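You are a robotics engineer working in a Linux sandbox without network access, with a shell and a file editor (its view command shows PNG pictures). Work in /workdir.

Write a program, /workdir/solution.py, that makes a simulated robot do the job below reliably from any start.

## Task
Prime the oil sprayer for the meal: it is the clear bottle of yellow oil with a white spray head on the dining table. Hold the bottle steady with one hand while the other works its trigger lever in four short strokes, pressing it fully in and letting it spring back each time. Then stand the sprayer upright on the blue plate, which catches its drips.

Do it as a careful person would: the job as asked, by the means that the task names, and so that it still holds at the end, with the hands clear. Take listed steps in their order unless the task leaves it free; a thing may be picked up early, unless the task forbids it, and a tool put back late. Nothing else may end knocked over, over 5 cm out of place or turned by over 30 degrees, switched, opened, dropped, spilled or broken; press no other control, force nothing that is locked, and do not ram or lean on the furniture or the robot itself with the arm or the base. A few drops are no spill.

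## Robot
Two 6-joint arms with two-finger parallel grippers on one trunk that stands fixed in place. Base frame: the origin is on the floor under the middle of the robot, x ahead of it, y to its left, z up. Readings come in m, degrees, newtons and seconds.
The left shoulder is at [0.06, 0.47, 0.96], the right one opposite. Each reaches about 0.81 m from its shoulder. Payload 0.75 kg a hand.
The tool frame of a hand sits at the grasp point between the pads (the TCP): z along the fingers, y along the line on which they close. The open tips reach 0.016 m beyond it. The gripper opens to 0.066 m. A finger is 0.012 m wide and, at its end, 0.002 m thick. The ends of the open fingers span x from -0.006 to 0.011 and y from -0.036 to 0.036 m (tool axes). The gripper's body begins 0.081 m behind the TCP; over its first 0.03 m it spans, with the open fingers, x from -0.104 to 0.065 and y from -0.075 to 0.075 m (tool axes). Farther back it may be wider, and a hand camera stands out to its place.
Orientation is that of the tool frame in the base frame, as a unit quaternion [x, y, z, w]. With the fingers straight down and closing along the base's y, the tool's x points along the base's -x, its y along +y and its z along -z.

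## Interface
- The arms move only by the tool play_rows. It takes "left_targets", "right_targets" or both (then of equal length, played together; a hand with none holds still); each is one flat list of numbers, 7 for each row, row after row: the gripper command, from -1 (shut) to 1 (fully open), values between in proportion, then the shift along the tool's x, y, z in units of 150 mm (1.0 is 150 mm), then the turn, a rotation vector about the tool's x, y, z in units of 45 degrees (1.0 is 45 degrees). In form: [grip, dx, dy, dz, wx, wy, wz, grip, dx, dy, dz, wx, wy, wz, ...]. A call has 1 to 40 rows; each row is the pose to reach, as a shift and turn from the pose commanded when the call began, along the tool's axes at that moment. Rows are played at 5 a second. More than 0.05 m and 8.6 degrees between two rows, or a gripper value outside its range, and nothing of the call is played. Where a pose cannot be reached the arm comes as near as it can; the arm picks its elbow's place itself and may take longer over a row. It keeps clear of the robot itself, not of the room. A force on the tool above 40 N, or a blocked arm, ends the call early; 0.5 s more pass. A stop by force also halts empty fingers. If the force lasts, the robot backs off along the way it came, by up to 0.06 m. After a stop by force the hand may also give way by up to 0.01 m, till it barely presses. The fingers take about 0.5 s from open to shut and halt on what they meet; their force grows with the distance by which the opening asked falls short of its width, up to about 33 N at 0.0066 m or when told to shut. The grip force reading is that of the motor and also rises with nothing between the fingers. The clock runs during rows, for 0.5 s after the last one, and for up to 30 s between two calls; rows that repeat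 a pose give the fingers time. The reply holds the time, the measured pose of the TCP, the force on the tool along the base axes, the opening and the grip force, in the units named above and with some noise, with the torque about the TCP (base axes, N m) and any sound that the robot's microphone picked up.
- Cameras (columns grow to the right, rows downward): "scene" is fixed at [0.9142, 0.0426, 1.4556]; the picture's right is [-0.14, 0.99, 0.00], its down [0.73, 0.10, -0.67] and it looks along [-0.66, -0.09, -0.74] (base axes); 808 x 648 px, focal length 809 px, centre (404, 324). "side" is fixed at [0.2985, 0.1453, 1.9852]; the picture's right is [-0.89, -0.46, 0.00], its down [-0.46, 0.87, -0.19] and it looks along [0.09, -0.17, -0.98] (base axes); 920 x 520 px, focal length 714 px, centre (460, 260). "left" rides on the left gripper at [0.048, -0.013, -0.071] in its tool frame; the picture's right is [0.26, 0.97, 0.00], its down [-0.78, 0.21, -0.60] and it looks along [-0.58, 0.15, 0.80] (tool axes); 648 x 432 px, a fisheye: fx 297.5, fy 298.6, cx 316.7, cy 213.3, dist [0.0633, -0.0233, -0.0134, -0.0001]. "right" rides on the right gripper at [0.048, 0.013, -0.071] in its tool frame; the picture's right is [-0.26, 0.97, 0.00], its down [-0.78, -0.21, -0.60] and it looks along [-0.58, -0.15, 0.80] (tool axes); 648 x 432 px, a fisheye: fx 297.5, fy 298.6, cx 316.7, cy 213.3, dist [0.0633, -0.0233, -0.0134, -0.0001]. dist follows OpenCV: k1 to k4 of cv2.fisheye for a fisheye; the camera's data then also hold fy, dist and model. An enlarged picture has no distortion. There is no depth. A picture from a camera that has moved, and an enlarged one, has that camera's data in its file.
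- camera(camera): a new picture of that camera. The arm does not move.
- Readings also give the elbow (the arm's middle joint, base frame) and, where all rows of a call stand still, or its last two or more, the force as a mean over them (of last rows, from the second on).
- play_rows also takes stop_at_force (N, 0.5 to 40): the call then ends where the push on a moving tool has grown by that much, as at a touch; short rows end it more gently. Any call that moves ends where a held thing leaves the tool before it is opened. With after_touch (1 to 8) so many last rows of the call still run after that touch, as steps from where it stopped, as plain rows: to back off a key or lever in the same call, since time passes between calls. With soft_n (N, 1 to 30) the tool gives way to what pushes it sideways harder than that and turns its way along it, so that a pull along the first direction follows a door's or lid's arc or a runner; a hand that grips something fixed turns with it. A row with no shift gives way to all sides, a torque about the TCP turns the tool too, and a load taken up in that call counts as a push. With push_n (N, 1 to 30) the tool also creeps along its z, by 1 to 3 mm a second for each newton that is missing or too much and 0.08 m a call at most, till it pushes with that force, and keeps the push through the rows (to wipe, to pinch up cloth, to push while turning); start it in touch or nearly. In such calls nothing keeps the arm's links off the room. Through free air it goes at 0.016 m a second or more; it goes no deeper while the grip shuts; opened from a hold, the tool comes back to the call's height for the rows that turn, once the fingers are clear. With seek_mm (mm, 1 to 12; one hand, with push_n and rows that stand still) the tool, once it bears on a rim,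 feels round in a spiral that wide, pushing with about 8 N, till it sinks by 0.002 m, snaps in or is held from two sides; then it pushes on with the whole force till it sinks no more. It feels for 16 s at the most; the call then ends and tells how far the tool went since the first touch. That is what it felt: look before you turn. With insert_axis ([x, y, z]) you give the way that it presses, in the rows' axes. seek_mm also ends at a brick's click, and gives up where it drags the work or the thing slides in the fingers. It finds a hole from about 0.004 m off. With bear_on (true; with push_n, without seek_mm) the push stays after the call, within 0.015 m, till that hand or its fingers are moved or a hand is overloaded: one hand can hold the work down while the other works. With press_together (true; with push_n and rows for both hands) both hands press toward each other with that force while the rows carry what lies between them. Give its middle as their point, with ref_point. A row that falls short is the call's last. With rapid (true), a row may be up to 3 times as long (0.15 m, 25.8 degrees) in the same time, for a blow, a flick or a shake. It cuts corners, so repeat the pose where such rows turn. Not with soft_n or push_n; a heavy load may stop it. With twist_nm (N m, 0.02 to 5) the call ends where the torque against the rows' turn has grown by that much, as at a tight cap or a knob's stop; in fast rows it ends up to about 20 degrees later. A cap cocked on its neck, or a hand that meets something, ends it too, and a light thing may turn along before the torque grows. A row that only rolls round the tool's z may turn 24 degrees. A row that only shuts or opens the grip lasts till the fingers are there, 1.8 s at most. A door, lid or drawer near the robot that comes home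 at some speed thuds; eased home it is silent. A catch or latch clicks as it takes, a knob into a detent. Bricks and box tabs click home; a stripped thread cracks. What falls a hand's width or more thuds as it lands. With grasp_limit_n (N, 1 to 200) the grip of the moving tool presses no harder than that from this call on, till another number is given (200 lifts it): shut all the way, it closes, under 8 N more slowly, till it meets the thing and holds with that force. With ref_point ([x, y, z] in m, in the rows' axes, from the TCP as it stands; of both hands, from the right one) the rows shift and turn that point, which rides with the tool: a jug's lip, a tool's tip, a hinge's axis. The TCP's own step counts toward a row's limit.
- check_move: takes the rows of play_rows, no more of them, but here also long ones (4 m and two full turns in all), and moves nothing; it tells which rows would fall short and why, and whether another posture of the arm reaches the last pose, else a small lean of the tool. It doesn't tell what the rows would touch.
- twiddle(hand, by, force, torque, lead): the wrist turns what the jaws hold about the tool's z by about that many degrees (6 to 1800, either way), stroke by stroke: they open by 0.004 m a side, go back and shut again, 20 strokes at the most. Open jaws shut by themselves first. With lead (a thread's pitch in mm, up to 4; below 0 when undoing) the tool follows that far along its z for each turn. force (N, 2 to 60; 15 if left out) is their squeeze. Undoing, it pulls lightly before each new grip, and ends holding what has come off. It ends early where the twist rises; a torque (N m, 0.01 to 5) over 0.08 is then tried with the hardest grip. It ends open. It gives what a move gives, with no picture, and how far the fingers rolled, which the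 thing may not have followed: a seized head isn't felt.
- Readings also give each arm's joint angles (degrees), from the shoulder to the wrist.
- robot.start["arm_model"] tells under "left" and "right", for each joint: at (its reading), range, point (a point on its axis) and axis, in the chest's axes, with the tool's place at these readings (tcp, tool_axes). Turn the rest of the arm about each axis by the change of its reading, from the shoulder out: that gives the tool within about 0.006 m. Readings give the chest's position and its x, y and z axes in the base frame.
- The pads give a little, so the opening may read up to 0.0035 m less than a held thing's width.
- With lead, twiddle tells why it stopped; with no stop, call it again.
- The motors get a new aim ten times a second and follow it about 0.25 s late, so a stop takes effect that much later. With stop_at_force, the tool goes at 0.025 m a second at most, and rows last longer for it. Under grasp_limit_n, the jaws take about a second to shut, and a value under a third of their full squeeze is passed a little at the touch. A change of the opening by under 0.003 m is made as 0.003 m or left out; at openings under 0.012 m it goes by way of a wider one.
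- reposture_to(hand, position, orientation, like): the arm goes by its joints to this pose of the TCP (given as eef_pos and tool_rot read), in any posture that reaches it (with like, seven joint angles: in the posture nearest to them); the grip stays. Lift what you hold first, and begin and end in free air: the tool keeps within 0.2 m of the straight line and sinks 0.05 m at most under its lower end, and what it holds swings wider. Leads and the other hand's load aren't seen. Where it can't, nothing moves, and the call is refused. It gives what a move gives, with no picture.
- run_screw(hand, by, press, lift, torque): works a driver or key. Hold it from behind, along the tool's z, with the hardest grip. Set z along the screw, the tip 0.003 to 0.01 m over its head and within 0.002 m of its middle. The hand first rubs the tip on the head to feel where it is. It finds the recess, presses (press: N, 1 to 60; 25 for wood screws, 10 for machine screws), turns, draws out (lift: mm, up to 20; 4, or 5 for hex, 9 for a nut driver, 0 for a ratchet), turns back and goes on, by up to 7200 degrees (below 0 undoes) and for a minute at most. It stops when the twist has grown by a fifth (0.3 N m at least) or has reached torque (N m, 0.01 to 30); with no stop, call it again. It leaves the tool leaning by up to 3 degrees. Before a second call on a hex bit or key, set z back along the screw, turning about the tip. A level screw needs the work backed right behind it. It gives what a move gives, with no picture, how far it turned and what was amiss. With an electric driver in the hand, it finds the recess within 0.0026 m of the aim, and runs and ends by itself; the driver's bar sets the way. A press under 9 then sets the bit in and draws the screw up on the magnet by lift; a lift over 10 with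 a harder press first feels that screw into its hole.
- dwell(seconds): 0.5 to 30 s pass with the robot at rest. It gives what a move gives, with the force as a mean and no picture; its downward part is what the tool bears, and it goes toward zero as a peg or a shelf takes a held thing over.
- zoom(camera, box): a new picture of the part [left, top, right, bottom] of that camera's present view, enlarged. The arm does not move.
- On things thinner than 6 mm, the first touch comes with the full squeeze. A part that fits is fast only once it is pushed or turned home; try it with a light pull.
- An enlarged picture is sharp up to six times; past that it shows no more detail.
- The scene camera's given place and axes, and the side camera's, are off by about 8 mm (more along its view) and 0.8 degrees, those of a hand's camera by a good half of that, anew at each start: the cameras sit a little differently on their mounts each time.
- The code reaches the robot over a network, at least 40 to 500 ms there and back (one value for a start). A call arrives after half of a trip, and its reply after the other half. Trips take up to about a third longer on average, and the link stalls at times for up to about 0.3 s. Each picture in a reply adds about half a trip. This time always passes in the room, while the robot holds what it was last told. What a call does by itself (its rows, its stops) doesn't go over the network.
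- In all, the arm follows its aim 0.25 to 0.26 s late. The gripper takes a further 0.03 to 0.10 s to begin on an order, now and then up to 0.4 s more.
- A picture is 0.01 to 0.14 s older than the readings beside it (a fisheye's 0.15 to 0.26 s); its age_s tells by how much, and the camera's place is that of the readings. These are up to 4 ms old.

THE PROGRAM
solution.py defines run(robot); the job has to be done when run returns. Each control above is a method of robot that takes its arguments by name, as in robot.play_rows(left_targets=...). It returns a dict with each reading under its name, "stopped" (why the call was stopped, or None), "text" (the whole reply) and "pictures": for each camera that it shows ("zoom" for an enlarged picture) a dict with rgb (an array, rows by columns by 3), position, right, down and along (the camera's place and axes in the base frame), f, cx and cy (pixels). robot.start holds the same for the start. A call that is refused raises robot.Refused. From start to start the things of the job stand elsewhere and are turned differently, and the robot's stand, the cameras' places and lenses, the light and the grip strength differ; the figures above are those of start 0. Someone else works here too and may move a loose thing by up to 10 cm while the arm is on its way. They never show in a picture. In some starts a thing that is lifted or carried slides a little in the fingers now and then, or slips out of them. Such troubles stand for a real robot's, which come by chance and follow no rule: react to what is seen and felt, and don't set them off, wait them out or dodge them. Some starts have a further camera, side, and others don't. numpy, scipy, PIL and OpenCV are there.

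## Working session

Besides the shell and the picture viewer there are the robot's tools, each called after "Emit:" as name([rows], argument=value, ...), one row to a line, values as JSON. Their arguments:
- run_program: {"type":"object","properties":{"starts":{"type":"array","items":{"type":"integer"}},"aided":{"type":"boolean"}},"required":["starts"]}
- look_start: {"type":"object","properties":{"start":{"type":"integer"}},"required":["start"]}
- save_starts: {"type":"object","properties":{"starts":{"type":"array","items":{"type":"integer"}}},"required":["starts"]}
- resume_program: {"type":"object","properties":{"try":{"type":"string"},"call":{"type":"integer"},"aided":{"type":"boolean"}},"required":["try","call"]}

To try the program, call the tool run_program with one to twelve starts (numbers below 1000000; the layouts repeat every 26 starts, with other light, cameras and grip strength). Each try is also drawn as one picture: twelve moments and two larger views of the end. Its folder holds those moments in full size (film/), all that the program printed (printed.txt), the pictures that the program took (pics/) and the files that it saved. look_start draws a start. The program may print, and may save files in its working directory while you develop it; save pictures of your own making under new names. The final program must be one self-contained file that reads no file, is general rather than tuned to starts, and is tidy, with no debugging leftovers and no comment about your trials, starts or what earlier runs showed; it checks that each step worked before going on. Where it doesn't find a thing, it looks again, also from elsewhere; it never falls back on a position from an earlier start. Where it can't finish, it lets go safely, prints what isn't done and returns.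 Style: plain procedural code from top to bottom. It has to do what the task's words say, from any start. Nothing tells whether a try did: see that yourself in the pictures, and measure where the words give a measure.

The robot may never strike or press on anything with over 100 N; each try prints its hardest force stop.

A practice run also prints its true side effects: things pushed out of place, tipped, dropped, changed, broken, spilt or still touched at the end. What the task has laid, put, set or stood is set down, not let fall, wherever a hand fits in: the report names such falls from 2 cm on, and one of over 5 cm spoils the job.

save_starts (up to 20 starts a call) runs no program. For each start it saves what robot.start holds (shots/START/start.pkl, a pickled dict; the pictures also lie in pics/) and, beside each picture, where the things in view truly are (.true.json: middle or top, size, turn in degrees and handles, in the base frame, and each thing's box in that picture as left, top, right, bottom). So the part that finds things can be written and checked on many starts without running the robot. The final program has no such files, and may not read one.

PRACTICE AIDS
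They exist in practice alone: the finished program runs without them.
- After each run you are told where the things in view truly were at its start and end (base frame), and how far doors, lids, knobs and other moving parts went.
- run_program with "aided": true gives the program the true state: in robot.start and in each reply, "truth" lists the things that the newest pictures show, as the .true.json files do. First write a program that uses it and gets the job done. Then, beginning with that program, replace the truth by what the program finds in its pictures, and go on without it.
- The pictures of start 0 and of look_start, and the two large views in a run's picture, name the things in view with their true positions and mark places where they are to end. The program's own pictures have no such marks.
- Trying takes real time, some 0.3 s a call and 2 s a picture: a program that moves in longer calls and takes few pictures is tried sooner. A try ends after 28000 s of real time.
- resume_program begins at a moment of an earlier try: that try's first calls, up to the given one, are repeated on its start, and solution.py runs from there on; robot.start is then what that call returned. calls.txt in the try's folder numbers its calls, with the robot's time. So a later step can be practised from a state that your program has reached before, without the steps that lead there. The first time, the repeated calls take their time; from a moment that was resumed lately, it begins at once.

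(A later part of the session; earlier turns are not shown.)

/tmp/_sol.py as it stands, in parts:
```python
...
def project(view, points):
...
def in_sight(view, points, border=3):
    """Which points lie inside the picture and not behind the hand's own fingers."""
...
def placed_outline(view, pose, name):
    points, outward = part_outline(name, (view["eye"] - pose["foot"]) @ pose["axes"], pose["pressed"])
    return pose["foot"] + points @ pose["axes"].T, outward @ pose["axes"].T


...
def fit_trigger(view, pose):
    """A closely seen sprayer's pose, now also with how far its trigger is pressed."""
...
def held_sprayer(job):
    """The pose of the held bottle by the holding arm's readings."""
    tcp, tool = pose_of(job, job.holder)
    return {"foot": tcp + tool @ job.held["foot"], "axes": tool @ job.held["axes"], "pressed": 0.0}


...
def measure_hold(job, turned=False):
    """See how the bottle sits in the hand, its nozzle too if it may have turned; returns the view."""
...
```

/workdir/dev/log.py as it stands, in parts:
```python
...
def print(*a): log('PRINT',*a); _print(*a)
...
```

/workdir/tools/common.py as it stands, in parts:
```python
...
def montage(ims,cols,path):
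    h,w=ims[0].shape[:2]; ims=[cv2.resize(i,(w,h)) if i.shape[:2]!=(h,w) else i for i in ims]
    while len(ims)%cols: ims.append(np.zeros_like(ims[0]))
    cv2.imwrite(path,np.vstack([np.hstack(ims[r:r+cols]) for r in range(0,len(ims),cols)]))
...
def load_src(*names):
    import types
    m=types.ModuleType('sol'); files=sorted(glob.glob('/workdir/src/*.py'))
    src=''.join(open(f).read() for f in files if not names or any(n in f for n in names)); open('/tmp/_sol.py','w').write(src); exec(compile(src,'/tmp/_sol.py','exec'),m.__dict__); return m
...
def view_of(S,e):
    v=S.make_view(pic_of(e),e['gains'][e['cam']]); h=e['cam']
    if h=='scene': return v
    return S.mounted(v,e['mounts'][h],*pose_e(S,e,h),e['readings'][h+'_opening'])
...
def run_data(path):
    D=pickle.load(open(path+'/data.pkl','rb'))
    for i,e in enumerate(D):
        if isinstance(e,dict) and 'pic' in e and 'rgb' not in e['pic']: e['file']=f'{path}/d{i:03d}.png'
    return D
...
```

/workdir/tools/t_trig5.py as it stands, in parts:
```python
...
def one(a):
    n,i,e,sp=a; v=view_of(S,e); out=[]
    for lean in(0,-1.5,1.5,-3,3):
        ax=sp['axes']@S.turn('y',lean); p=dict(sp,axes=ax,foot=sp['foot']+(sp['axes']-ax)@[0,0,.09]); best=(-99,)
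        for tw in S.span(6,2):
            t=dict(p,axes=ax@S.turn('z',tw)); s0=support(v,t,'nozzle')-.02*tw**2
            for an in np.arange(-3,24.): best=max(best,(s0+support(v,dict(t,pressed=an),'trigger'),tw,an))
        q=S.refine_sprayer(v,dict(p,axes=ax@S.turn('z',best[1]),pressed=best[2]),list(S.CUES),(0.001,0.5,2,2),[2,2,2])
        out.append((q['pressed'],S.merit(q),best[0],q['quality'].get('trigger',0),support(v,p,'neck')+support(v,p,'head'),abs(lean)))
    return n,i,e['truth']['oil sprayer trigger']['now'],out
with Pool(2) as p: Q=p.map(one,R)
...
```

```bash
cd /workdir; sed -n '244,318p' runs/038_start43/log.txt | cut -c1-230
```

```text
plan_grasp namespace(hand='left', grasp=(-85), foot=array([ 0.507, -0.019,  0.75 ]), direction=(-92.5), final=True, cost=(3.1843073475163726))
>grasp #149 left -85
  travel l [0.59  0.231 1.049] F[-1  0 -9] o0.0659 err [  2.9  -0.3 -28.5] q[7.4, 27.7, 0.0, 76.0, -109.3, -63.4, 61.9] t261.2
  travel l [0.55  0.237 0.883] F[ 3 -1  3] o0.0659 err [1.4 0.6 1. ] q[7.4, 38.5, 0.0, 86.9, -109.7, -63.5, 61.9] t262.3
  has_moved False
  fit [58] foot [0.5538 0.0184 0.7586] lean [-4.4  8.1] nz 4.3 q [0.62, 0.74, 1.55]
  drive l [0.538 0.113 0.856] F[-6  1  1] o0.0659 err [-0.3 -0.3 -1.4] [0.4 0.4 0.5] t268.0 [true (0.548,0.038,0.754) nz 5 tilt 8 trig -0.0]
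  fit [59] foot [0.5569 0.0215 0.7582] lean [-4.5  7. ] nz 4.3 q [0.84, 0.45, 1.45]
  drive l [0.541 0.066 0.865] F[-4  1  1] o0.0659 err [-4.6 -1.4 -0.1] [-0.4  0.2 -0.5] t271.2 [true (0.548,0.038,0.754) nz 5 tilt 8 trig -0.0]
  drive l [0.545 0.068 0.864] F[ 4 -1 -2] o0.0659 err [-0.3 -0.2 -0.8] [0.1 0.4 0. ] t273.0 [true (0.548,0.038,0.754) nz 5 tilt 8 trig -0.0]
  fit [60] foot [0.5575 0.021  0.7585] lean [-4.5  7.4] nz 4.3 q [0.79, 0.43, 1.31]
  drive l [0.547 0.035 0.87 ] F[-5  1  1] o0.0659 err [-1.6 -0.5  0.3] [-0.  -0.  -0.3] t276.1 [true (0.548,0.038,0.754) nz 5 tilt 8 trig -0.0]
  fit [61] foot [0.5578 0.0194 0.7593] lean [-4.6  8.1] nz 4.3 q [0.69, 0.43, 1.24]
  set_grip l [0.547 0.035 0.87 ] F[-4  2  1] o0.0571 [true (0.547,0.038,0.754) nz 5 tilt 8 trig -0.0]
  fit [62] foot [0.5566 0.0196 0.7594] lean [-4.7  8.2] nz 4.3 q [0.64, 0.41, 1.2]
  hold grip point in tool [-0.1  0.  -0.5] axis [-55.1  -0.2 -15.6] nozzle 87.7 z0.750 [true (0.547,0.038,0.754) nz 5 tilt 8 trig -0.0]
<grasp grip point in tool [-0.1  0.  -0.5] axis [-55.1  -0.2 -15.6] nozzle 87.7 shift [-0.002 -0.077  0.009] [true (0.547,0.038,0.754) nz 5 tilt 8 trig -0.0]
>draw_in #162
>carry #162 [ 0.507 -0.019  0.75 ] -92.5
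  drive l [0.547 0.034 0.902] F[-1 -1 -8] o0.0571 err [-0.9 -1.1 -6.1] [ 0.3  0.4 -0.2] t282.5 [true (0.546,0.037,0.786) nz 5 tilt 8 trig -0.0]
  drive l [0.547 0.034 0.905] F[ 7 -4 -8] o0.0571 err [-0.6 -0.3 -2.6] [-0.  -0.   0.1] t284.4 [true (0.547,0.038,0.789) nz 5 tilt 8 trig -0.0]
  fit [63] foot [0.5562 0.0191 0.7948] lean [-4.6  8.1] nz 3.5 q [0.63, 0.41, 1.26]
  hold grip point in tool [-0.1  0.1 -0.4] axis [-55.1  -0.2 -15.6] nozzle 87.7 z0.785 [true (0.547,0.038,0.789) nz 5 tilt 8 trig -0.0]
  drive l [ 0.529 -0.005  0.916] F[-3  2 -4] o0.0571 err [-1.4 -1.8  7.8] [-0.2 -0.2 -0.4] t287.6 [true (0.529,-0.002,0.800) nz 2 tilt 8 trig -0.0]
  burden 2.147 eased [0. 0. 0.] shoulder 53.2 -> 53.9
  drive l [ 0.531 -0.004  0.91 ] F[-4  3 -3] o0.0571 err [ 0.2 -0.1  2.5] [-0.1 -0.5  0.1] t289.6 [true (0.530,-0.001,0.794) nz 3 tilt 8 trig -0.0]
  burden 2.147 eased [0. 0. 0.] shoulder 53.6 -> 53.9
  fit [64] foot [ 0.5407 -0.0187  0.7998] lean [-5.   8.1] nz 0.8 q [0.63, 0.42, 1.22]
  hold grip point in tool [ 0.1  0.2 -0.6] axis [-55.2  -0.2 -15.5] nozzle 87.7 z0.790 [true (0.530,-0.001,0.794) nz 3 tilt 8 trig -0.0]
  burden 2.147 eased [0. 0. 0.] shoulder 53.6 -> 56.8
  drive l [ 0.515 -0.044  0.919] F[12 -8 -2] o0.0556 err [ 1.9 -1.8 11.1] [-0.9 -0.4 -0.1] t292.8 [true (0.516,-0.039,0.770) nz 1 tilt 6 trig -0.0]
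  burden 2.208 eased [0. 0. 0.] shoulder 56.4 -> 56.8
  drive l [ 0.513 -0.043  0.911] F[ 2 -1  0] o0.0556 err [-0.3 -0.4  3.6] [-0.3 -0.2  0.1] t294.6 [true (0.514,-0.038,0.763) nz 1 tilt 7 trig -0.0]
  burden 2.2 eased [0. 0. 0.] shoulder 56.4 -> 56.8
  fit [65] foot [ 0.5326 -0.0505  0.7706] lean [-6.  -2.4] nz -1.8 q [0.5, 0.06, 0.82]
  fit [65] foot [ 0.5288 -0.0347  0.7707] lean [ -4.3 -11.3] nz -1.7 q [0.48, 0.17, 0.79]
  fit [65] foot [ 0.5253 -0.0584  0.7686] lean [-4.7  8.7] nz -1.8 q [0.73, 0.26, 0.69]
  hold grip point in tool [32.5  0.5  2.9] axis [-55.1  -0.5 -15.6] nozzle 87.8 z0.759 [true (0.514,-0.038,0.762) nz 1 tilt 7 trig -0.0]
  burden 2.2 eased [13.1 -9.2  0. ] shoulder 56.4 -> 56.7
  drive l [ 0.522 -0.051  0.928] F[ 1 -2 -5] o0.0556 err [ -2.8   1.2 -12.9] [ 1.1  0.6 -0.2] t298.9 [true (0.522,-0.045,0.781) nz 1 tilt 3 trig -0.0]
  burden 2.238 eased [ 1.6 -1.2  0. ] shoulder 57.1 -> 57.2
  STOPPED play_rows stopped in row 5 (left hand): the held thing left the tool; the commanded pose is now the measured one | t: 300.5
left_eef_pos: [0.5261, -0.0539, 0.9442]
left_tool_rot: [0.542, 0.518, -0.449, 0.486]
left_force: [1.7, -2.0, -0.3]
left_wrist_torque: [-0.02, -0.02, 0.14]
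left_opening: 0.0
left_gripper_force: 25.2
left_joint angles: [35.1, 57.2, 0.0, 53.0, -84.1, -53.7, 66.7]
left_elbow: [0.2929, 0.306, 1.
  drive l [ 0.526 -0.054  0.944] F[ 2 -2  0] o0.0 err [ 0.2 -0.7  3.8] [-0.4  0.1  0.1] t300.5 [true (0.567,-0.205,0.741) nz 8 tilt 90 trig -0.0]
PRINT Starting again: a move of the left hand was stopped: stopped in row 5 (left hand): the held thing left the tool; the commanded pose is now the measured one
set_grip l [ 0.526 -0.054  0.944] F[10 -8  0] o0.0659 [true (0.575,-0.204,0.735) nz 8 tilt 90 trig -0.0]
>withdraw #174 left
  drive l [0.522 0.038 0.925] F[-7  2 -2] o0.0659 err [ -2.4   1.7 -18.6] [1.4 1.5 0. ] t305.5 [true (0.575,-0.204,0.735) nz 8 tilt 90 trig -0.0]
  travel l [0.528 0.034 1.151] F[-1  1 -7] o0.0659 err [ 1.2 -0.7 -2.8] q[27.1, 35.1, 0.0, 61.5, -82.0, -62.2, 55.6] t306.6
>survey #176
  travel r [ 0.298 -0.283  1.187] F[10  7 12] o0.0659 err [-3.  -1.8  5.4] q[39.9, -18.7, 0.0, 86.7, -2.8, 93.3, 9.8] t308.3
  travel l [0.299 0.283 1.188] F[ 9 -8 10] o0.0659 err [-2.   2.2  6.7] q[40.0, -18.9, 0.0, 86.7, -3.1, 92.8, 10.2] t312.1
  search_sprayer [66] None
  search_sprayer [67] None
  search_sprayer [68] None
  travel r [ 0.35  -0.298  1.184] F[-13  -7 -14] o0.0659 err [-0.  -0.6  2.8] q[29.0, -3.3, 0.0, 69.8, 2.8, 107.7, -29.7] t315.1
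  travel l [0.351 0.297 1.183] F[-12   6 -15] o0.0659 err [ 0.1 -0.2  2.1] q[29.1, -3.3, 0.0, 70.0, 2.8, 107.5, -29.5] t316.4
  search_sprayer [69] None
  search_sprayer [70] None
  search_sprayer [71] foot [ 0.541  -0.1059  0.7572] lean [-4.2  1.6] nz 0.0 q [0.38, 0.86, 1.41]
  search_plate [0.518 0.062 0.75 ] 0.99 true [0.531, 0.064, 0.761]
  travel r [ 0.449 -0.348  1.184] F[-20  -5 -19] o0.0659 err [-0.2 -0.6  1.5] q[13.0, 12.7, 0.0, 49.1, 9.7, 112.6, -62.5] t320.1
  travel l [0.449 0.348 1.185] F[-20   5 -18] o0.0659 err [-0.   0.3  1.7] q[13.2, 12.9, 0.0, 48.9, 9.5, 112.9, -62.5] t321.3
  search_sprayer [72] None
  search_sprayer [73] foot [ 0.5596 -0.1342  0.7802] lean [-14.2   2.5] nz 0.3 q [0.57, 0.49, 1.19]
  search_sprayer [74] foot [ 0.5469 -0.1206  0.736 ] lean [-6.1  7.1] nz 0.4 q [0.7, 0.52, 1.46]
  search_plate [0.518 0.068 0.75 ] 0.99 true [0.531, 0.064, 0.761]
<survey foot [ 0.544 -0.106  0.75 ] nz -56 plate [0.518 0.068 0.75 ] obst 26 [true (0.575,-0.204,0.735) nz 8 tilt 90 trig -0.0]
```

```bash
cd /workdir; grep -n "trigger_angle\|>prime\|PRINT\|>stroke\|sight_trigger" runs/038_start31/log.txt | cut -c1-250 | head -24; cat tools/cv.py; cat tools/hv.py
```

```text
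51:PRINT Starting again: a move of the right hand was stopped: stopped in row 5 (right hand): the held thing left the tool; the commanded pose is now the measured one
218:>prime #128
227:    sight_trigger [63] foot [ 0.4839 -0.0605  0.7857] lean [0.4 0.5] nz 179.5 q [0.5, 0.83, 0.53, 0.0, 0.25]
231:  trigger_angle -3.1777169927482487 grip point in tool [-3.2  0.2 -2.1] axis [-54.8   0.8 -16.8] nozzle -86.8 [true (0.477,-0.055,0.779) nz -54 tilt 1 trig -0.0] [64] push 8.0 F [5.0, 2.0] o0.0578 
234:  >stroke #138 right -1.0
235:    trigger_angle 20.730546709171414 grip point in tool [-3.2  0.1 -2.1] axis [-54.7   0.8 -17. ] nozzle -81.7 [true (0.470,-0.060,0.781) nz -55 tilt 0 trig -0.0] [65] push 8.0 F [12.0, 7.0] o0.0578 
236:  trigger_angle 21.84455096066564 grip point in tool [-3.2  0.2 -2.2] axis [-54.7   0.9 -17.1] nozzle -78.1 [true (0.475,-0.056,0.779) nz -54 tilt 1 trig -0.0] [66] push 8.0 F [4.0, 3.0] o0.0578 
237:PRINT Starting again: the trigger has not sprung back
401:>prime #252
410:    sight_trigger [116] foot [ 0.4666 -0.0413  0.7818] lean [ 0.8 -5.8] nz 176.2 q [0.68, 0.52, 0.47, 0.75, 0.75]
415:  trigger_angle 1.9690946845774984 grip point in tool [-0.3  0.3 -3. ] axis [-55.3   0.5 -14.9] nozzle -89.2 [true (0.459,-0.052,0.776) nz 176 tilt 3 trig -0.0] [117] push 8.0 F [5.0, 4.0] o0.0569 
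418:  >stroke #263 right -1.0
419:    trigger_angle 13.429838054025984 grip point in tool [-0.3  0.3 -3. ] axis [-55.3   0.5 -14.9] nozzle -87.5 [true (0.460,-0.052,0.777) nz 176 tilt 4 trig 13.5] [118] push 8.0 F [12.0, 18.0] o0.0569 
420:    trigger_angle 15.59177413897773 grip point in tool [-0.3  0.4 -3. ] axis [-55.3   0.5 -14.9] nozzle -87.4 [true (0.461,-0.052,0.777) nz 177 tilt 4 trig 15.7] [119] push 10.0 F [14.0, 7.0] o0.0569 
421:    trigger_angle 17.246401105012065 grip point in tool [-0.3  0.3 -3. ] axis [-55.3   0.4 -14.9] nozzle -87.2 [true (0.460,-0.052,0.777) nz 176 tilt 4 trig 17.2] [120] push 12.0 F [6.0, 12.0] o0.0569 
422:    trigger_angle 19.106371417341624 grip point in tool [-0.3  0.3 -3. ] axis [-55.3   0.5 -14.9] nozzle -87.1 [true (0.459,-0.053,0.778) nz 176 tilt 4 trig 19.1] [121] push 14.0 F [22.0, 16.0] o0.0569 
423:    trigger_angle 20.04240023298008 grip point in tool [-0.5  0.4 -3.1] axis [-55.3   1.  -14.8] nozzle -87.2 [true (0.459,-0.052,0.777) nz 176 tilt 4 trig 20.0] [122] push 16.0 F [22.0, 21.0] o0.0569 
424:  trigger_angle 1.938896274115018 grip point in tool [-0.6  0.5 -3.3] axis [-55.2   1.5 -15.4] nozzle -89.7 [true (0.457,-0.053,0.776) nz 175 tilt 4 trig -0.0] [123] push 16.0 F [7.0, 3.0] o0.0569 
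427:  >stroke #277 right -1.0
428:    trigger_angle 20.15386034105202 grip point in tool [-0.6  0.5 -3.3] axis [-55.2   1.4 -15.3] nozzle -87.5 [true (0.458,-0.053,0.777) nz 176 tilt 4 trig 20.0] [124] push 16.0 F [22.0, 19.0] o0.0569 
429:  trigger_angle 2.221969032732658 grip point in tool [-0.6  0.5 -3.4] axis [-55.1   1.6 -15.7] nozzle -90.0 [true (0.457,-0.052,0.775) nz 175 tilt 4 trig -0.0] [125] push 16.0 F [10.0, 2.0] o0.0569 
431:  >stroke #282 right -1.0
432:    trigger_angle 20.129107008411882 grip point in tool [-0.6  0.5 -3.5] axis [-55.1   1.5 -15.6] nozzle -87.7 [true (0.460,-0.051,0.777) nz 176 tilt 4 trig 20.0] [126] push 16.0 F [24.0, 15.0] o0.0571 
433:  trigger_angle 2.1503000675788684 grip point in tool [-0.6  0.5 -3.6] axis [-55.    1.7 -15.9] nozzle -89.9 [true (0.457,-0.052,0.775) nz 175 tilt 3 trig -0.0] [127] push 16.0 F [15.0, 5.0] o0.0569 
# crop around the trigger in the holder's picture at the end of the first stroke of each prime
import sys; sys.path.insert(0,'/workdir/tools')
from common import *
import re
S=load_src(); ims=[]
for r in sys.argv[1:]:
    D=run_data(r); push={}
    for l in open(r+'/log.txt'):
        m=re.search(r'^\s*trigger_angle.*trig (\S+)\] \[(\d+)\] push (\S+)',l)
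        if m: push[int(m[2])]=(float(m[3]),m[1])
    idx=[i for i,e in enumerate(D) if e['tag'].endswith('stroke')]
    firsts=[i for k,i in enumerate(idx) if k==0 or i-idx[k-1]>4]
    for i in firsts:
        while i+1 in idx: i+=1
        i=i-1 if i-1 in idx else i
        e=D[i]; v=view_of(S,e); tcp,tool=pose_e(S,e,e['holder']); tip=tcp+tool@(e['held']['foot']+e['held']['axes']@[.04,0,.18])
        c=np.clip(S.project(v,tip).astype(int),[70,60],v['size']-[70,60]); im=cv2.imread(e['file'])[c[1]-60:c[1]+60,c[0]-70:c[0]+70][::-1,::-1]
        im=cv2.resize(im,None,fx=2.6,fy=2.6,interpolation=cv2.INTER_CUBIC); cv2.putText(im,f"{r[5:]}:{i} {push.get(i)}",(3,14),0,.5,(0,255,0),1); ims.append(im)
montage(ims,5,'/tmp/a.png')
# hv.py run:idx ... : pictures with the last fit that the program made in them (-r: refit with the present source)
import sys; sys.path.insert(0,'/workdir/tools')
from common import *
S=load_src(); ims=[]; np.set_printoptions(suppress=True); args=[a for a in sys.argv[1:] if a[0]!='-']
for a in args:
    r,i=a.split(':'); e=run_data('/workdir/runs/'+r)[int(i)]; v=view_of(S,e); f,nz=true_foot(e['truth'])
    F=max(e['fits'],key=lambda F:S.merit(F['result'])) if e.get('fits') else None
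    p=S.upright(f,nz) if not F else S.fit_sprayer(v,F['start'],*F['args']) if '-r' in sys.argv else F['result']
    print(a,e['tag'],np.round(p['foot']-f,3),np.round(np.degrees(p['axes'][:2,2]),1),{k:round(float(x),2) for k,x in p.get('quality',{}).items()})
    if '-y' in sys.argv: v=dict(v,rgb=np.repeat(v['yellow'][...,None],3,2))
    im=draw(S,v,p,('oil','head')); 
    if e['cam']=='scene':
        c=np.clip(S.project(v,f+[0,0,.1]).astype(int),[162,108],v['size']-[162,108]); im=cv2.resize(im[c[1]-108:c[1]+108,c[0]-162:c[0]+162],None,fx=2,fy=2)
    cv2.putText(im,a,(5,425),0,.5,(0,255,0),1); ims.append(im)
montage(ims,min(2 if len(ims)<5 else 3,len(ims)),'/tmp/a.png')
```

```bash
cd /workdir; for s in 31 37; do echo == $s; grep -n "<survey\|PRINT\|plan_grasp\|<grasp\|>prime\|STOPPED" runs/038_start$s/log.txt | sed 's/grip point in tool//; s/namespace//; s/array//; s/trig -0.0//' | cut -c1-190; done
```

```text
== 31
9:<survey foot [ 0.628 -0.127  0.75 ] nz -28 plate [0.512 0.156 0.75 ] obst 32 [true (0.623,-0.170,0.750) nz -28 tilt 0 ]
10:plan_grasp (hand='right', grasp=(15), foot=([ 0.487, -0.019,  0.75 ]), direction=(60), final=False, cost=(4.918711406715782))
37:<grasp  [ 2.8 -0.4  0.3] axis [-55.6  -0.7 -13.7] nozzle -43.9 shift [-0.003 -0.051 -0.002] [true (0.622,-0.170,0.750) nz -28 tilt 0 ]
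40:  STOPPED play_rows stopped in row 5 (right hand): the held thing left the tool; the commanded pose is now the measured one | t: 53.7
51:PRINT Starting again: a move of the right hand was stopped: stopped in row 5 (right hand): the held thing left the tool; the commanded pose is now the measured one
72:<survey foot [ 0.627 -0.126  0.75 ] nz -28 plate [0.512 0.158 0.75 ] obst 31 [true (0.622,-0.171,0.750) nz -28 tilt 1 ]
73:plan_grasp (hand='right', grasp=(30), foot=([ 0.487, -0.017,  0.75 ]), direction=(75), final=False, cost=(5.16461367193513))
91:<grasp  [-3.   0.2  0.2] axis [-55.4  -0.  -14.6] nozzle -62.1 shift [-0.001 -0.052 -0.001] [true (0.622,-0.172,0.750) nz -28 tilt 1 ]
117:<survey foot [ 0.451 -0.073  0.75 ] nz 4 plate [0.484 0.108 0.75 ] obst 86 [true (0.480,-0.066,0.786) nz 17 tilt 2 ]
133:<survey foot [ 0.473 -0.059  0.75 ] nz 0 plate [0.486 0.112 0.75 ] obst 75 [true (0.500,-0.052,0.784) nz 17 tilt 1 ]
157:<survey foot [ 0.505 -0.002  0.75 ] nz -108 plate [0.51  0.164 0.75 ] obst 36 [true (0.500,-0.049,0.750) nz 19 tilt 0 ]
158:plan_grasp (hand='left', grasp=(-20), foot=([ 0.485, -0.011,  0.75 ]), direction=(-92.5), final=True, cost=(1.8595848648605482))
179:<grasp  [-3.7 -0.  -0.3] axis [-55.2   0.6 -15.4] nozzle -88.5 shift [-0.001 -0.039 -0.006] [true (0.500,-0.047,0.750) nz 19 tilt 0 ]
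216:<survey None
218:>prime #128
237:PRINT Starting again: the trigger has not sprung back
265:<survey foot [ 0.481 -0.011  0.75 ] nz -52 plate [0.506 0.166 0.75 ] obst 34 [true (0.480,-0.058,0.750) nz -54 tilt 0 ]
266:plan_grasp (hand='right', grasp=(65), foot=([ 0.481, -0.009,  0.75 ]), direction=(10), final=False, cost=(4.63554363167101))
286:<grasp  [-0.1  0.   0. ] axis [-55.5   0.  -14.3] nozzle -116.1 shift [ 0.007 -0.052  0.001] [true (0.481,-0.058,0.750) nz -54 tilt 0 ]
306:<survey foot [ 0.491 -0.001  0.75 ] nz -108 plate [0.514 0.172 0.75 ] obst 58 [true (0.481,-0.052,0.792) nz -109 tilt 2 ]
344:<survey foot [ 0.478 -0.036  0.75 ] nz -108 plate [0.508 0.134 0.75 ] obst 228 [true (0.485,-0.048,0.750) nz -109 tilt 0 ]
345:plan_grasp (hand='left', grasp=(-20), foot=([ 0.458, -0.041,  0.75 ]), direction=(-95.0), final=True, cost=(1.9687068130806518))
363:<grasp  [-0.5  0.1 -1.6] axis [-55.4   0.2 -14.5] nozzle -88.7 shift [ 0.011 -0.003 -0.006] [true (0.485,-0.048,0.750) nz -109 tilt 0 ]
400:<survey None
401:>prime #252
461:PRINT Starting again: the bottle has slid in the fingers
492:<survey foot [0.521 0.178 0.75 ] nz 172 plate [0.51  0.206 0.75 ] obst 173 [true (0.518,0.124,0.755) nz 176 tilt 0 ]
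493:PRINT The sprayer is primed and stands on the blue plate.
== 37
9:<survey foot [ 0.551 -0.156  0.75 ] nz 12 plate [0.488 0.054 0.75 ] obst 30 [true (0.532,-0.177,0.750) nz 11 tilt 0 ]
10:plan_grasp (hand='right', grasp=(0), foot=([ 0.513, -0.146,  0.75 ]), direction=(-15), final=False, cost=(3.8776270133443504))
33:<grasp  [-2.9 -0.2  0.4] axis [-55.2  -0.1 -15.2] nozzle 12.3 shift [-0.017 -0.018 -0.01 ] [true (0.532,-0.177,0.750) nz 11 tilt 0 ]
52:<survey foot [ 0.507 -0.146  0.75 ] nz -4 plate [0.512 0.062 0.75 ] obst 65 [true (0.490,-0.169,0.788) nz -4 tilt 1 ]
71:<survey foot [ 0.538 -0.14   0.75 ] nz -12 plate [0.514 0.066 0.75 ] obst 48 [true (0.519,-0.160,0.788) nz -4 tilt 1 ]
96:<survey foot [ 0.543 -0.134  0.75 ] nz -4 plate [0.486 0.054 0.75 ] obst 46 [true (0.524,-0.155,0.750) nz -4 tilt 0 ]
97:plan_grasp (hand='right', grasp=(85), foot=([0.47338369, 0.03848134, 0.75      ]), direction=(95.0), final=True, cost=(1.3238598708176466))
114:<grasp  [ 0.1  0.2 -0.5] axis [-55.3   0.6 -14.8] nozzle -92.2 shift [-0.003 -0.026 -0.006] [true (0.523,-0.155,0.750) nz -4 tilt 0 ]
139:<survey foot [0.455 0.016 0.75 ] nz -44 plate [0.484 0.062 0.75 ] obst 23 [true (0.454,0.012,0.783) nz 7 tilt 1 ]
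153:<survey foot [0.487 0.042 0.75 ] nz 84 plate [0.496 0.06  0.75 ] obst 3 [true (0.468,0.043,0.785) nz 7 tilt 0 ]
155:>prime #92
191:PRINT Starting again: the bottle has slid in the fingers
224:<survey foot [0.501 0.102 0.75 ] nz -60 plate [0.498 0.076 0.75 ] obst 52 [true (0.481,0.060,0.755) nz 4 tilt 0 ]
225:plan_grasp (hand='left', grasp=(25), foot=([0.498, 0.076, 0.75 ]), direction=(-80.0), final=True, cost=(1.76860976846711))
249:<grasp  [ 3.  -0.1  1.2] axis [-55.4  -0.1 -14.5] nozzle -85.1 shift [-0.025 -0.04   0.015] [true (0.481,0.058,0.755) nz 4 tilt 0 ]
272:<survey foot [0.503 0.116 0.75 ] nz -96 plate [0.5   0.076 0.75 ] obst 32 [true (0.488,0.052,0.807) nz -98 tilt 3 ]
284:<survey foot [0.499 0.067 0.75 ] nz -96 plate [0.498 0.078 0.75 ] obst 26 [true (0.485,0.010,0.810) nz -98 tilt 3 ]
286:>prime #188
295:PRINT Starting again: the free hand does not find the trigger
312:  STOPPED play_rows stopped in row 2 (left hand): the force on the tool passed its limit at 40 N (the readings are from after the stop); the commanded pose is now the measured one | t: 4
332:<survey foot [0.495 0.062 0.75 ] nz -100 plate [0.498 0.074 0.75 ] obst 53 [true (0.479,0.019,0.754) nz -117 tilt 5 ]
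333:plan_grasp (hand='left', grasp=(-10), foot=([0.498, 0.074, 0.75 ]), direction=(-80.0), final=True, cost=(1.1762638465265118))
356:<grasp  [-0.2 -0.3 -0.9] axis [-55.3  -0.5 -14.9] nozzle -110.7 shift [-0.021 -0.056  0.014] [true (0.479,0.019,0.755) nz -117 tilt 5 ]
358:PRINT Starting again: the trigger does not point to the side of the holding hand
376:<survey foot [0.495 0.06  0.75 ] nz -120 plate [0.498 0.07  0.75 ] obst 61 [true (0.480,0.017,0.754) nz -117 tilt 5 ]
377:plan_grasp (hand='left', grasp=(-30), foot=([0.48323175, 0.08348699, 0.75      ]), direction=(-80.0), final=True, cost=(1.2593144597550765))
399:<grasp  [ 0.5 -0.4 -2.6] axis [-55.   -2.4 -15.7] nozzle -99.5 shift [-0.023 -0.059  0.011] [true (0.477,0.014,0.755) nz -123 tilt 4 ]
407:PRINT Starting again: the bottle has slid in the fingers
427:<survey foot [0.488 0.063 0.75 ] nz -96 plate [0.496 0.076 0.75 ] obst 58 [true (0.471,0.020,0.755) nz -107 tilt 4 ]
428:plan_grasp (hand='left', grasp=(-5), foot=([0.496, 0.076, 0.75 ]), direction=(-80.0), final=True, cost=(1.7780927741277295))
456:<grasp  [-0.1 -0.2 -0.8] axis [-55.3  -0.6 -14.9] nozzle -105.6 shift [-0.02  -0.054  0.014] [true (0.471,0.019,0.755) nz -107 tilt 4 ]
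458:PRINT Starting again: the trigger does not point to the side of the holding hand
476:<survey foot [0.49  0.061 0.75 ] nz -96 plate [0.496 0.078 0.75 ] obst 60 [true (0.476,0.017,0.755) nz -107 tilt 4 ]
477:plan_grasp (hand='left', grasp=(-5), foot=([0.496, 0.078, 0.75 ]), direction=(-80.0), final=True, cost=(2.5087064961074543))
500:<grasp  [-0.   0.  -0.2] axis [-55.3  -0.  -14.9] nozzle -105.6 shift [-0.021 -0.053  0.014] [true (0.476,0.017,0.755) nz -107 tilt 5 ]
502:PRINT Starting again: the trigger does not point to the side of the holding hand
520:<survey foot [0.492 0.058 0.75 ] nz -96 plate [0.496 0.076 0.75 ] obst 59 [true (0.474,0.017,0.754) nz -107 tilt 5 ]
521:plan_grasp (hand='left', grasp=(-5), foot=([0.496, 0.076, 0.75 ]), direction=(-80.0), final=True, cost=(3.1780927741277294))
543:<grasp  [ 1.6 -0.1  0. ] axis [-55.5  -0.8 -14.4] nozzle -108.5 shift [-0.021 -0.053  0.014] [true (0.474,0.017,0.755) nz -108 tilt 5 ]
545:PRINT Starting again: the trigger does not point to the side of the holding hand
563:<survey foot [0.494 0.055 0.75 ] nz -96 plate [0.498 0.07  0.75 ] obst 60 [true (0.479,0.015,0.755) nz -108 tilt 5 ]
564:plan_grasp (hand='left', grasp=(-50), foot=([0.49412646, 0.05473749, 0.75      ]), direction=(-95), final=False, cost=(4.0070358915840805))
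587:<grasp  [-0.7  0.8  5.9] axis [-55.3  -1.5 -15.1] nozzle -46.6 shift [-0.025 -0.06   0.008] [true (0.476,0.013,0.754) nz -120 tilt 5 ]
590:  STOPPED play_rows stopped in row 6 (left hand): the held thing left the tool; the commanded pose is now the measured one | t: 758.4
600:PRINT Starting again: a move of the left hand was stopped: stopped in row 6 (left hand): the held thing left the tool; the commanded pose is now the measured one
628:<survey foot [0.482 0.064 0.75 ] nz -100 plate [0.496 0.066 0.75 ] obst 58 [true (0.473,0.015,0.754) nz -117 tilt 8 ]
629:plan_grasp (hand='left', grasp=(-10), foot=([0.48132976, 0.07959353, 0.75      ]), direction=(-80.0), final=True, cost=(3.857301673224032))
651:<grasp  [ 2.4 -0.3 -0.4] axis [-55.4  -0.7 -14.6] nozzle -111.4 shift [-0.022 -0.065  0.014] [true (0.474,0.015,0.754) nz -117 tilt 8 ]
653:PRINT Starting again: the trigger does not point to the side of the holding hand
671:<survey foot [0.484 0.049 0.75 ] nz -100 plate [0.496 0.068 0.75 ] obst 55 [true (0.476,0.013,0.754) nz -117 tilt 9 ]
672:plan_grasp (hand='left', grasp=(10), foot=([0.4838629 , 0.04882479, 0.75      ]), direction=(-65), final=False, cost=(4.048552778934124))
695:<grasp  [ 4.  -0.2  0.5] axis [-55.7  -1.6 -13.4] nozzle -136.1 shift [-0.023 -0.049  0.017] [true (0.477,0.009,0.754) nz -119 tilt 9 ]
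708:PRINT Starting again: the bottle has slid in the fingers
730:<survey foot [0.459 0.076 0.75 ] nz -156 plate [0.496 0.074 0.75 ] obst 61 [true (0.444,0.035,0.755) nz -156 tilt 0 ]
731:plan_grasp (hand='left', grasp=(-65), foot=([0.496, 0.074, 0.75 ]), direction=(-80.0), final=True, cost=(1.1286747967685833))
756:<grasp  [-2.9 -0.4 -0.3] axis [-55.1  -0.7 -15.8] nozzle -97.9 shift [-0.022 -0.055  0.005] [true (0.441,0.032,0.755) nz -161 tilt 0 ]
770:<survey foot [0.505 0.082 0.75 ] nz 176 plate [0.496 0.064 0.75 ] obst 31 [true (0.485,0.033,0.799) nz -175 tilt 1 ]
772:>prime #469
816:<survey foot [0.496 0.06  0.75 ] nz 172 plate [0.496 0.066 0.75 ] obst 27 [true (0.478,0.015,0.800) nz -177 tilt 0 ]
840:<survey foot [0.504 0.057 0.75 ] nz 160 plate [0.496 0.066 0.75 ] obst 22 [true (0.484,0.012,0.755) nz -176 tilt 0 ]
841:PRINT The sprayer is primed and stands on the blue plate.
```

```bash
cd /workdir; cat tools/common.py; cat > tools/tv.py <<'EOF'
# tv.py run:idx ... : crop round the trigger with the fitted outline
import sys; sys.path.insert(0,'/workdir/tools')
from common import *
from types import SimpleNamespace
S=load_src(); ims=[]
for a in sys.argv[1:]:
    r,i=a.split(':'); e=run_data('/workdir/runs/'+r)[int(i)]; v=view_of(S,e)
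    job=SimpleNamespace(held=e['held'],holder=e['holder'],mounts=e['mounts'],gains=e['gains'],readings=e['readings']); S.look=lambda job,c:v
    S.measure_hold(job); p=S.fit_trigger(v,S.held_sprayer(job)); print(a,round(p['pressed'],1),e['truth']['oil sprayer trigger']['now'],{k:round(x,2) for k,x in p['quality'].items()})
    c=np.clip(S.project(v,p['foot']+p['axes']@[.02,0,.185]).astype(int),[100,70],v['size']-[100,70]); K=4
    im=cv2.imread(e['file'])[c[1]-70:c[1]+70,c[0]-100:c[0]+100]; im=cv2.resize(im,None,fx=K,fy=K,interpolation=cv2.INTER_CUBIC)
    for n in ('neck','head','nozzle','trigger'):
        pts,_=S.placed_outline(v,p,n)
        for q in S.project(v,pts[S.in_sight(v,pts)]): cv2.circle(im,tuple(((q-c+[100.5,70.5])*K).astype(int)),2,(0,0,255) if n=='trigger' else (0,255,0),-1)
    im=im[::-1,::-1].copy(); cv2.putText(im,a,(3,14),0,.5,(0,255,0),1); ims.append(im)
montage(ims,2,'/tmp/a.png')
EOF
python3 tools/tv.py 038_start43:21 038_start43:27 038_start31:65 038_start31:122
```

```text
import pickle,json,numpy as np,cv2,glob,os
def load_start(i):
    s=pickle.load(open(f'/workdir/shots/{i}/start.pkl','rb')); t={}
    for c in s['pictures']:
        for th in json.load(open(f'/workdir/shots/{i}/pics/000_{c}.true.json'))['things']: t[th['name']]=th
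    return s,t
def load_pic(path):
    p=json.load(open(path[:-4]+'.json')); p={k:(np.array(v) if isinstance(v,list) else v) for k,v in p.items()}
    p['rgb']=cv2.imread(path)[:,:,::-1].copy(); return p
def proj(p,X):
    d=np.asarray(X,float)-p['position']; x,y,z=d@p['right'],d@p['down'],d@p['along']
    if p.get('model')=='fisheye':
        r=np.hypot(x,y)+1e-12; t=np.arctan2(r,z); k=p['dist']; td=t*(1+k[0]*t**2+k[1]*t**4+k[2]*t**6+k[3]*t**8)
        return np.stack([p['cx']+p['f']*td*x/r,p['cy']+p['fy']*td*y/r],-1)
    z=np.maximum(z,1e-3)
    return np.stack([p['cx']+p['f']*x/z,p['cy']+p.get('fy',p['f'])*y/z],-1)
def montage(ims,cols,path):
    h,w=ims[0].shape[:2]; ims=[cv2.resize(i,(w,h)) if i.shape[:2]!=(h,w) else i for i in ims]
    while len(ims)%cols: ims.append(np.zeros_like(ims[0]))
    cv2.imwrite(path,np.vstack([np.hstack(ims[r:r+cols]) for r in range(0,len(ims),cols)]))
def wire(im,pic,O,taz,R=np.eye(3),col=(0,0,255),s=1):
    a=np.radians(taz); n=np.array([np.cos(a),np.sin(a),0]); m=np.array([-n[1],n[0],0]); th=np.linspace(0,2*np.pi,60)
    def dr(P): cv2.polylines(im,[np.round(((proj(pic,O+P@R.T)+0.5)*s-0.5)*8).astype(np.int32)],False,col,1,cv2.LINE_AA,3)
    for r,z in ((0.027,0.006),(0.027,0.095),(0.0225,0.135),(0.0235,0.172),(0.0235,0.232)): dr(np.stack([r*np.cos(th),r*np.sin(th),0*th+z],1))
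    for seg in ([(0.031,0,0.22),(0.046,0,0.18),(0.051,0,0.166)],[(0,.009,.24),(.038,.009,.24),(.038,-.009,.24),(0,-.009,.24)]): dr(np.array([q[0]*n+q[1]*m+[0,0,q[2]] for q in seg]))
def load_src(*names):
    import types
    m=types.ModuleType('sol'); files=sorted(glob.glob('/workdir/src/*.py'))
    src=''.join(open(f).read() for f in files if not names or any(n in f for n in names)); open('/tmp/_sol.py','w').write(src); exec(compile(src,'/tmp/_sol.py','exec'),m.__dict__); return m
def draw(S,view,pose,names=('oil','head','nozzle','trigger'),s=1,im=None):
    if im is None: im=cv2.resize((view['rgb'][:,:,::-1]*255).astype(np.uint8),None,fx=s,fy=s,interpolation=cv2.INTER_CUBIC)
    for n in names:
        P,_=S.placed_outline(view,pose,n)
        if len(P):
            for uv,ok in zip(S.project(view,P),S.in_sight(view,P)): cv2.circle(im,tuple(np.round(((uv+0.5)*s-0.5)*8).astype(int).tolist()),8,(0,0,255) if ok else (255,0,0),-1,cv2.LINE_AA,3)
    return im
def true_foot(t):
    o=t['oil sprayer']; a=np.radians(o['yaw']); return np.array([o['centre'][0]+0.004*np.cos(a),o['centre'][1]+0.004*np.sin(a),o['foot_top_z'][0]]),(o['yaw']+360)%360-180
def collected():
    out={}
    for f in sorted(glob.glob('/workdir/runs/00[89]_start*/data.pkl')):
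        d=pickle.load(open(f,'rb'))
        if len(d)>5: out[int(f.split('start')[1].split('/')[0])]={(e['tag'],e['cam']):e for e in d}
    return dict(sorted(out.items()))
def views_of(S,d):
    """calibrated views for one collected start"""
    gains={c:S.colour_gains(d['start',c]['pic']['rgb']) for c in('left','right','scene')}; mounts={}; V={}
    def pose(e,h): r=e['readings']; return np.array(r[h+'_eef_pos']),S.Rotation.from_quat(r[h+'_tool_rot']).as_matrix(),r[h+'_opening']
    for h in('left','right'): mounts[h]=S.calibrate_mount(S.make_view(d['start',h]['pic'],gains[h]),*pose(d['start',h],h))
    for (tag,c),e in d.items():
        v=S.make_view(e['pic'],gains[c]); V[tag,c]=v if c=='scene' else S.mounted(v,mounts[c],*pose(e,c))
    return V
def view_of(S,e):
    v=S.make_view(pic_of(e),e['gains'][e['cam']]); h=e['cam']
    if h=='scene': return v
    return S.mounted(v,e['mounts'][h],*pose_e(S,e,h),e['readings'][h+'_opening'])
def pose_e(S,e,h): r=e['readings']; return np.array(r[h+'_eef_pos']),S.Rotation.from_quat(r[h+'_tool_rot']).as_matrix()
def run_data(path):
    D=pickle.load(open(path+'/data.pkl','rb'))
    for i,e in enumerate(D):
        if isinstance(e,dict) and 'pic' in e and 'rgb' not in e['pic']: e['file']=f'{path}/d{i:03d}.png'
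    return D
def pic_of(e): return dict(e['pic'],rgb=cv2.imread(e['file'])[:,:,::-1].copy()) if 'file' in e else e['pic']
038_start43:21 1.2 -0.0 {'oil': 0.5, 'neck': 0.86, 'head': 0.49, 'nozzle': 0.48, 'trigger': 0.77}
038_start43:27 18.3 20.0 {'oil': 0.56, 'neck': 0.88, 'head': 0.47, 'nozzle': 0.24, 'trigger': 0.72}
038_start31:65 20.7 -0.0 {'oil': 0.67, 'neck': 0.75, 'head': 0.33, 'nozzle': 0.24, 'trigger': 0.08}
038_start31:122 20.0 20.0 {'oil': 0.74, 'neck': 0.79, 'head': 0.43, 'nozzle': 0.47, 'trigger': 0.72}
```

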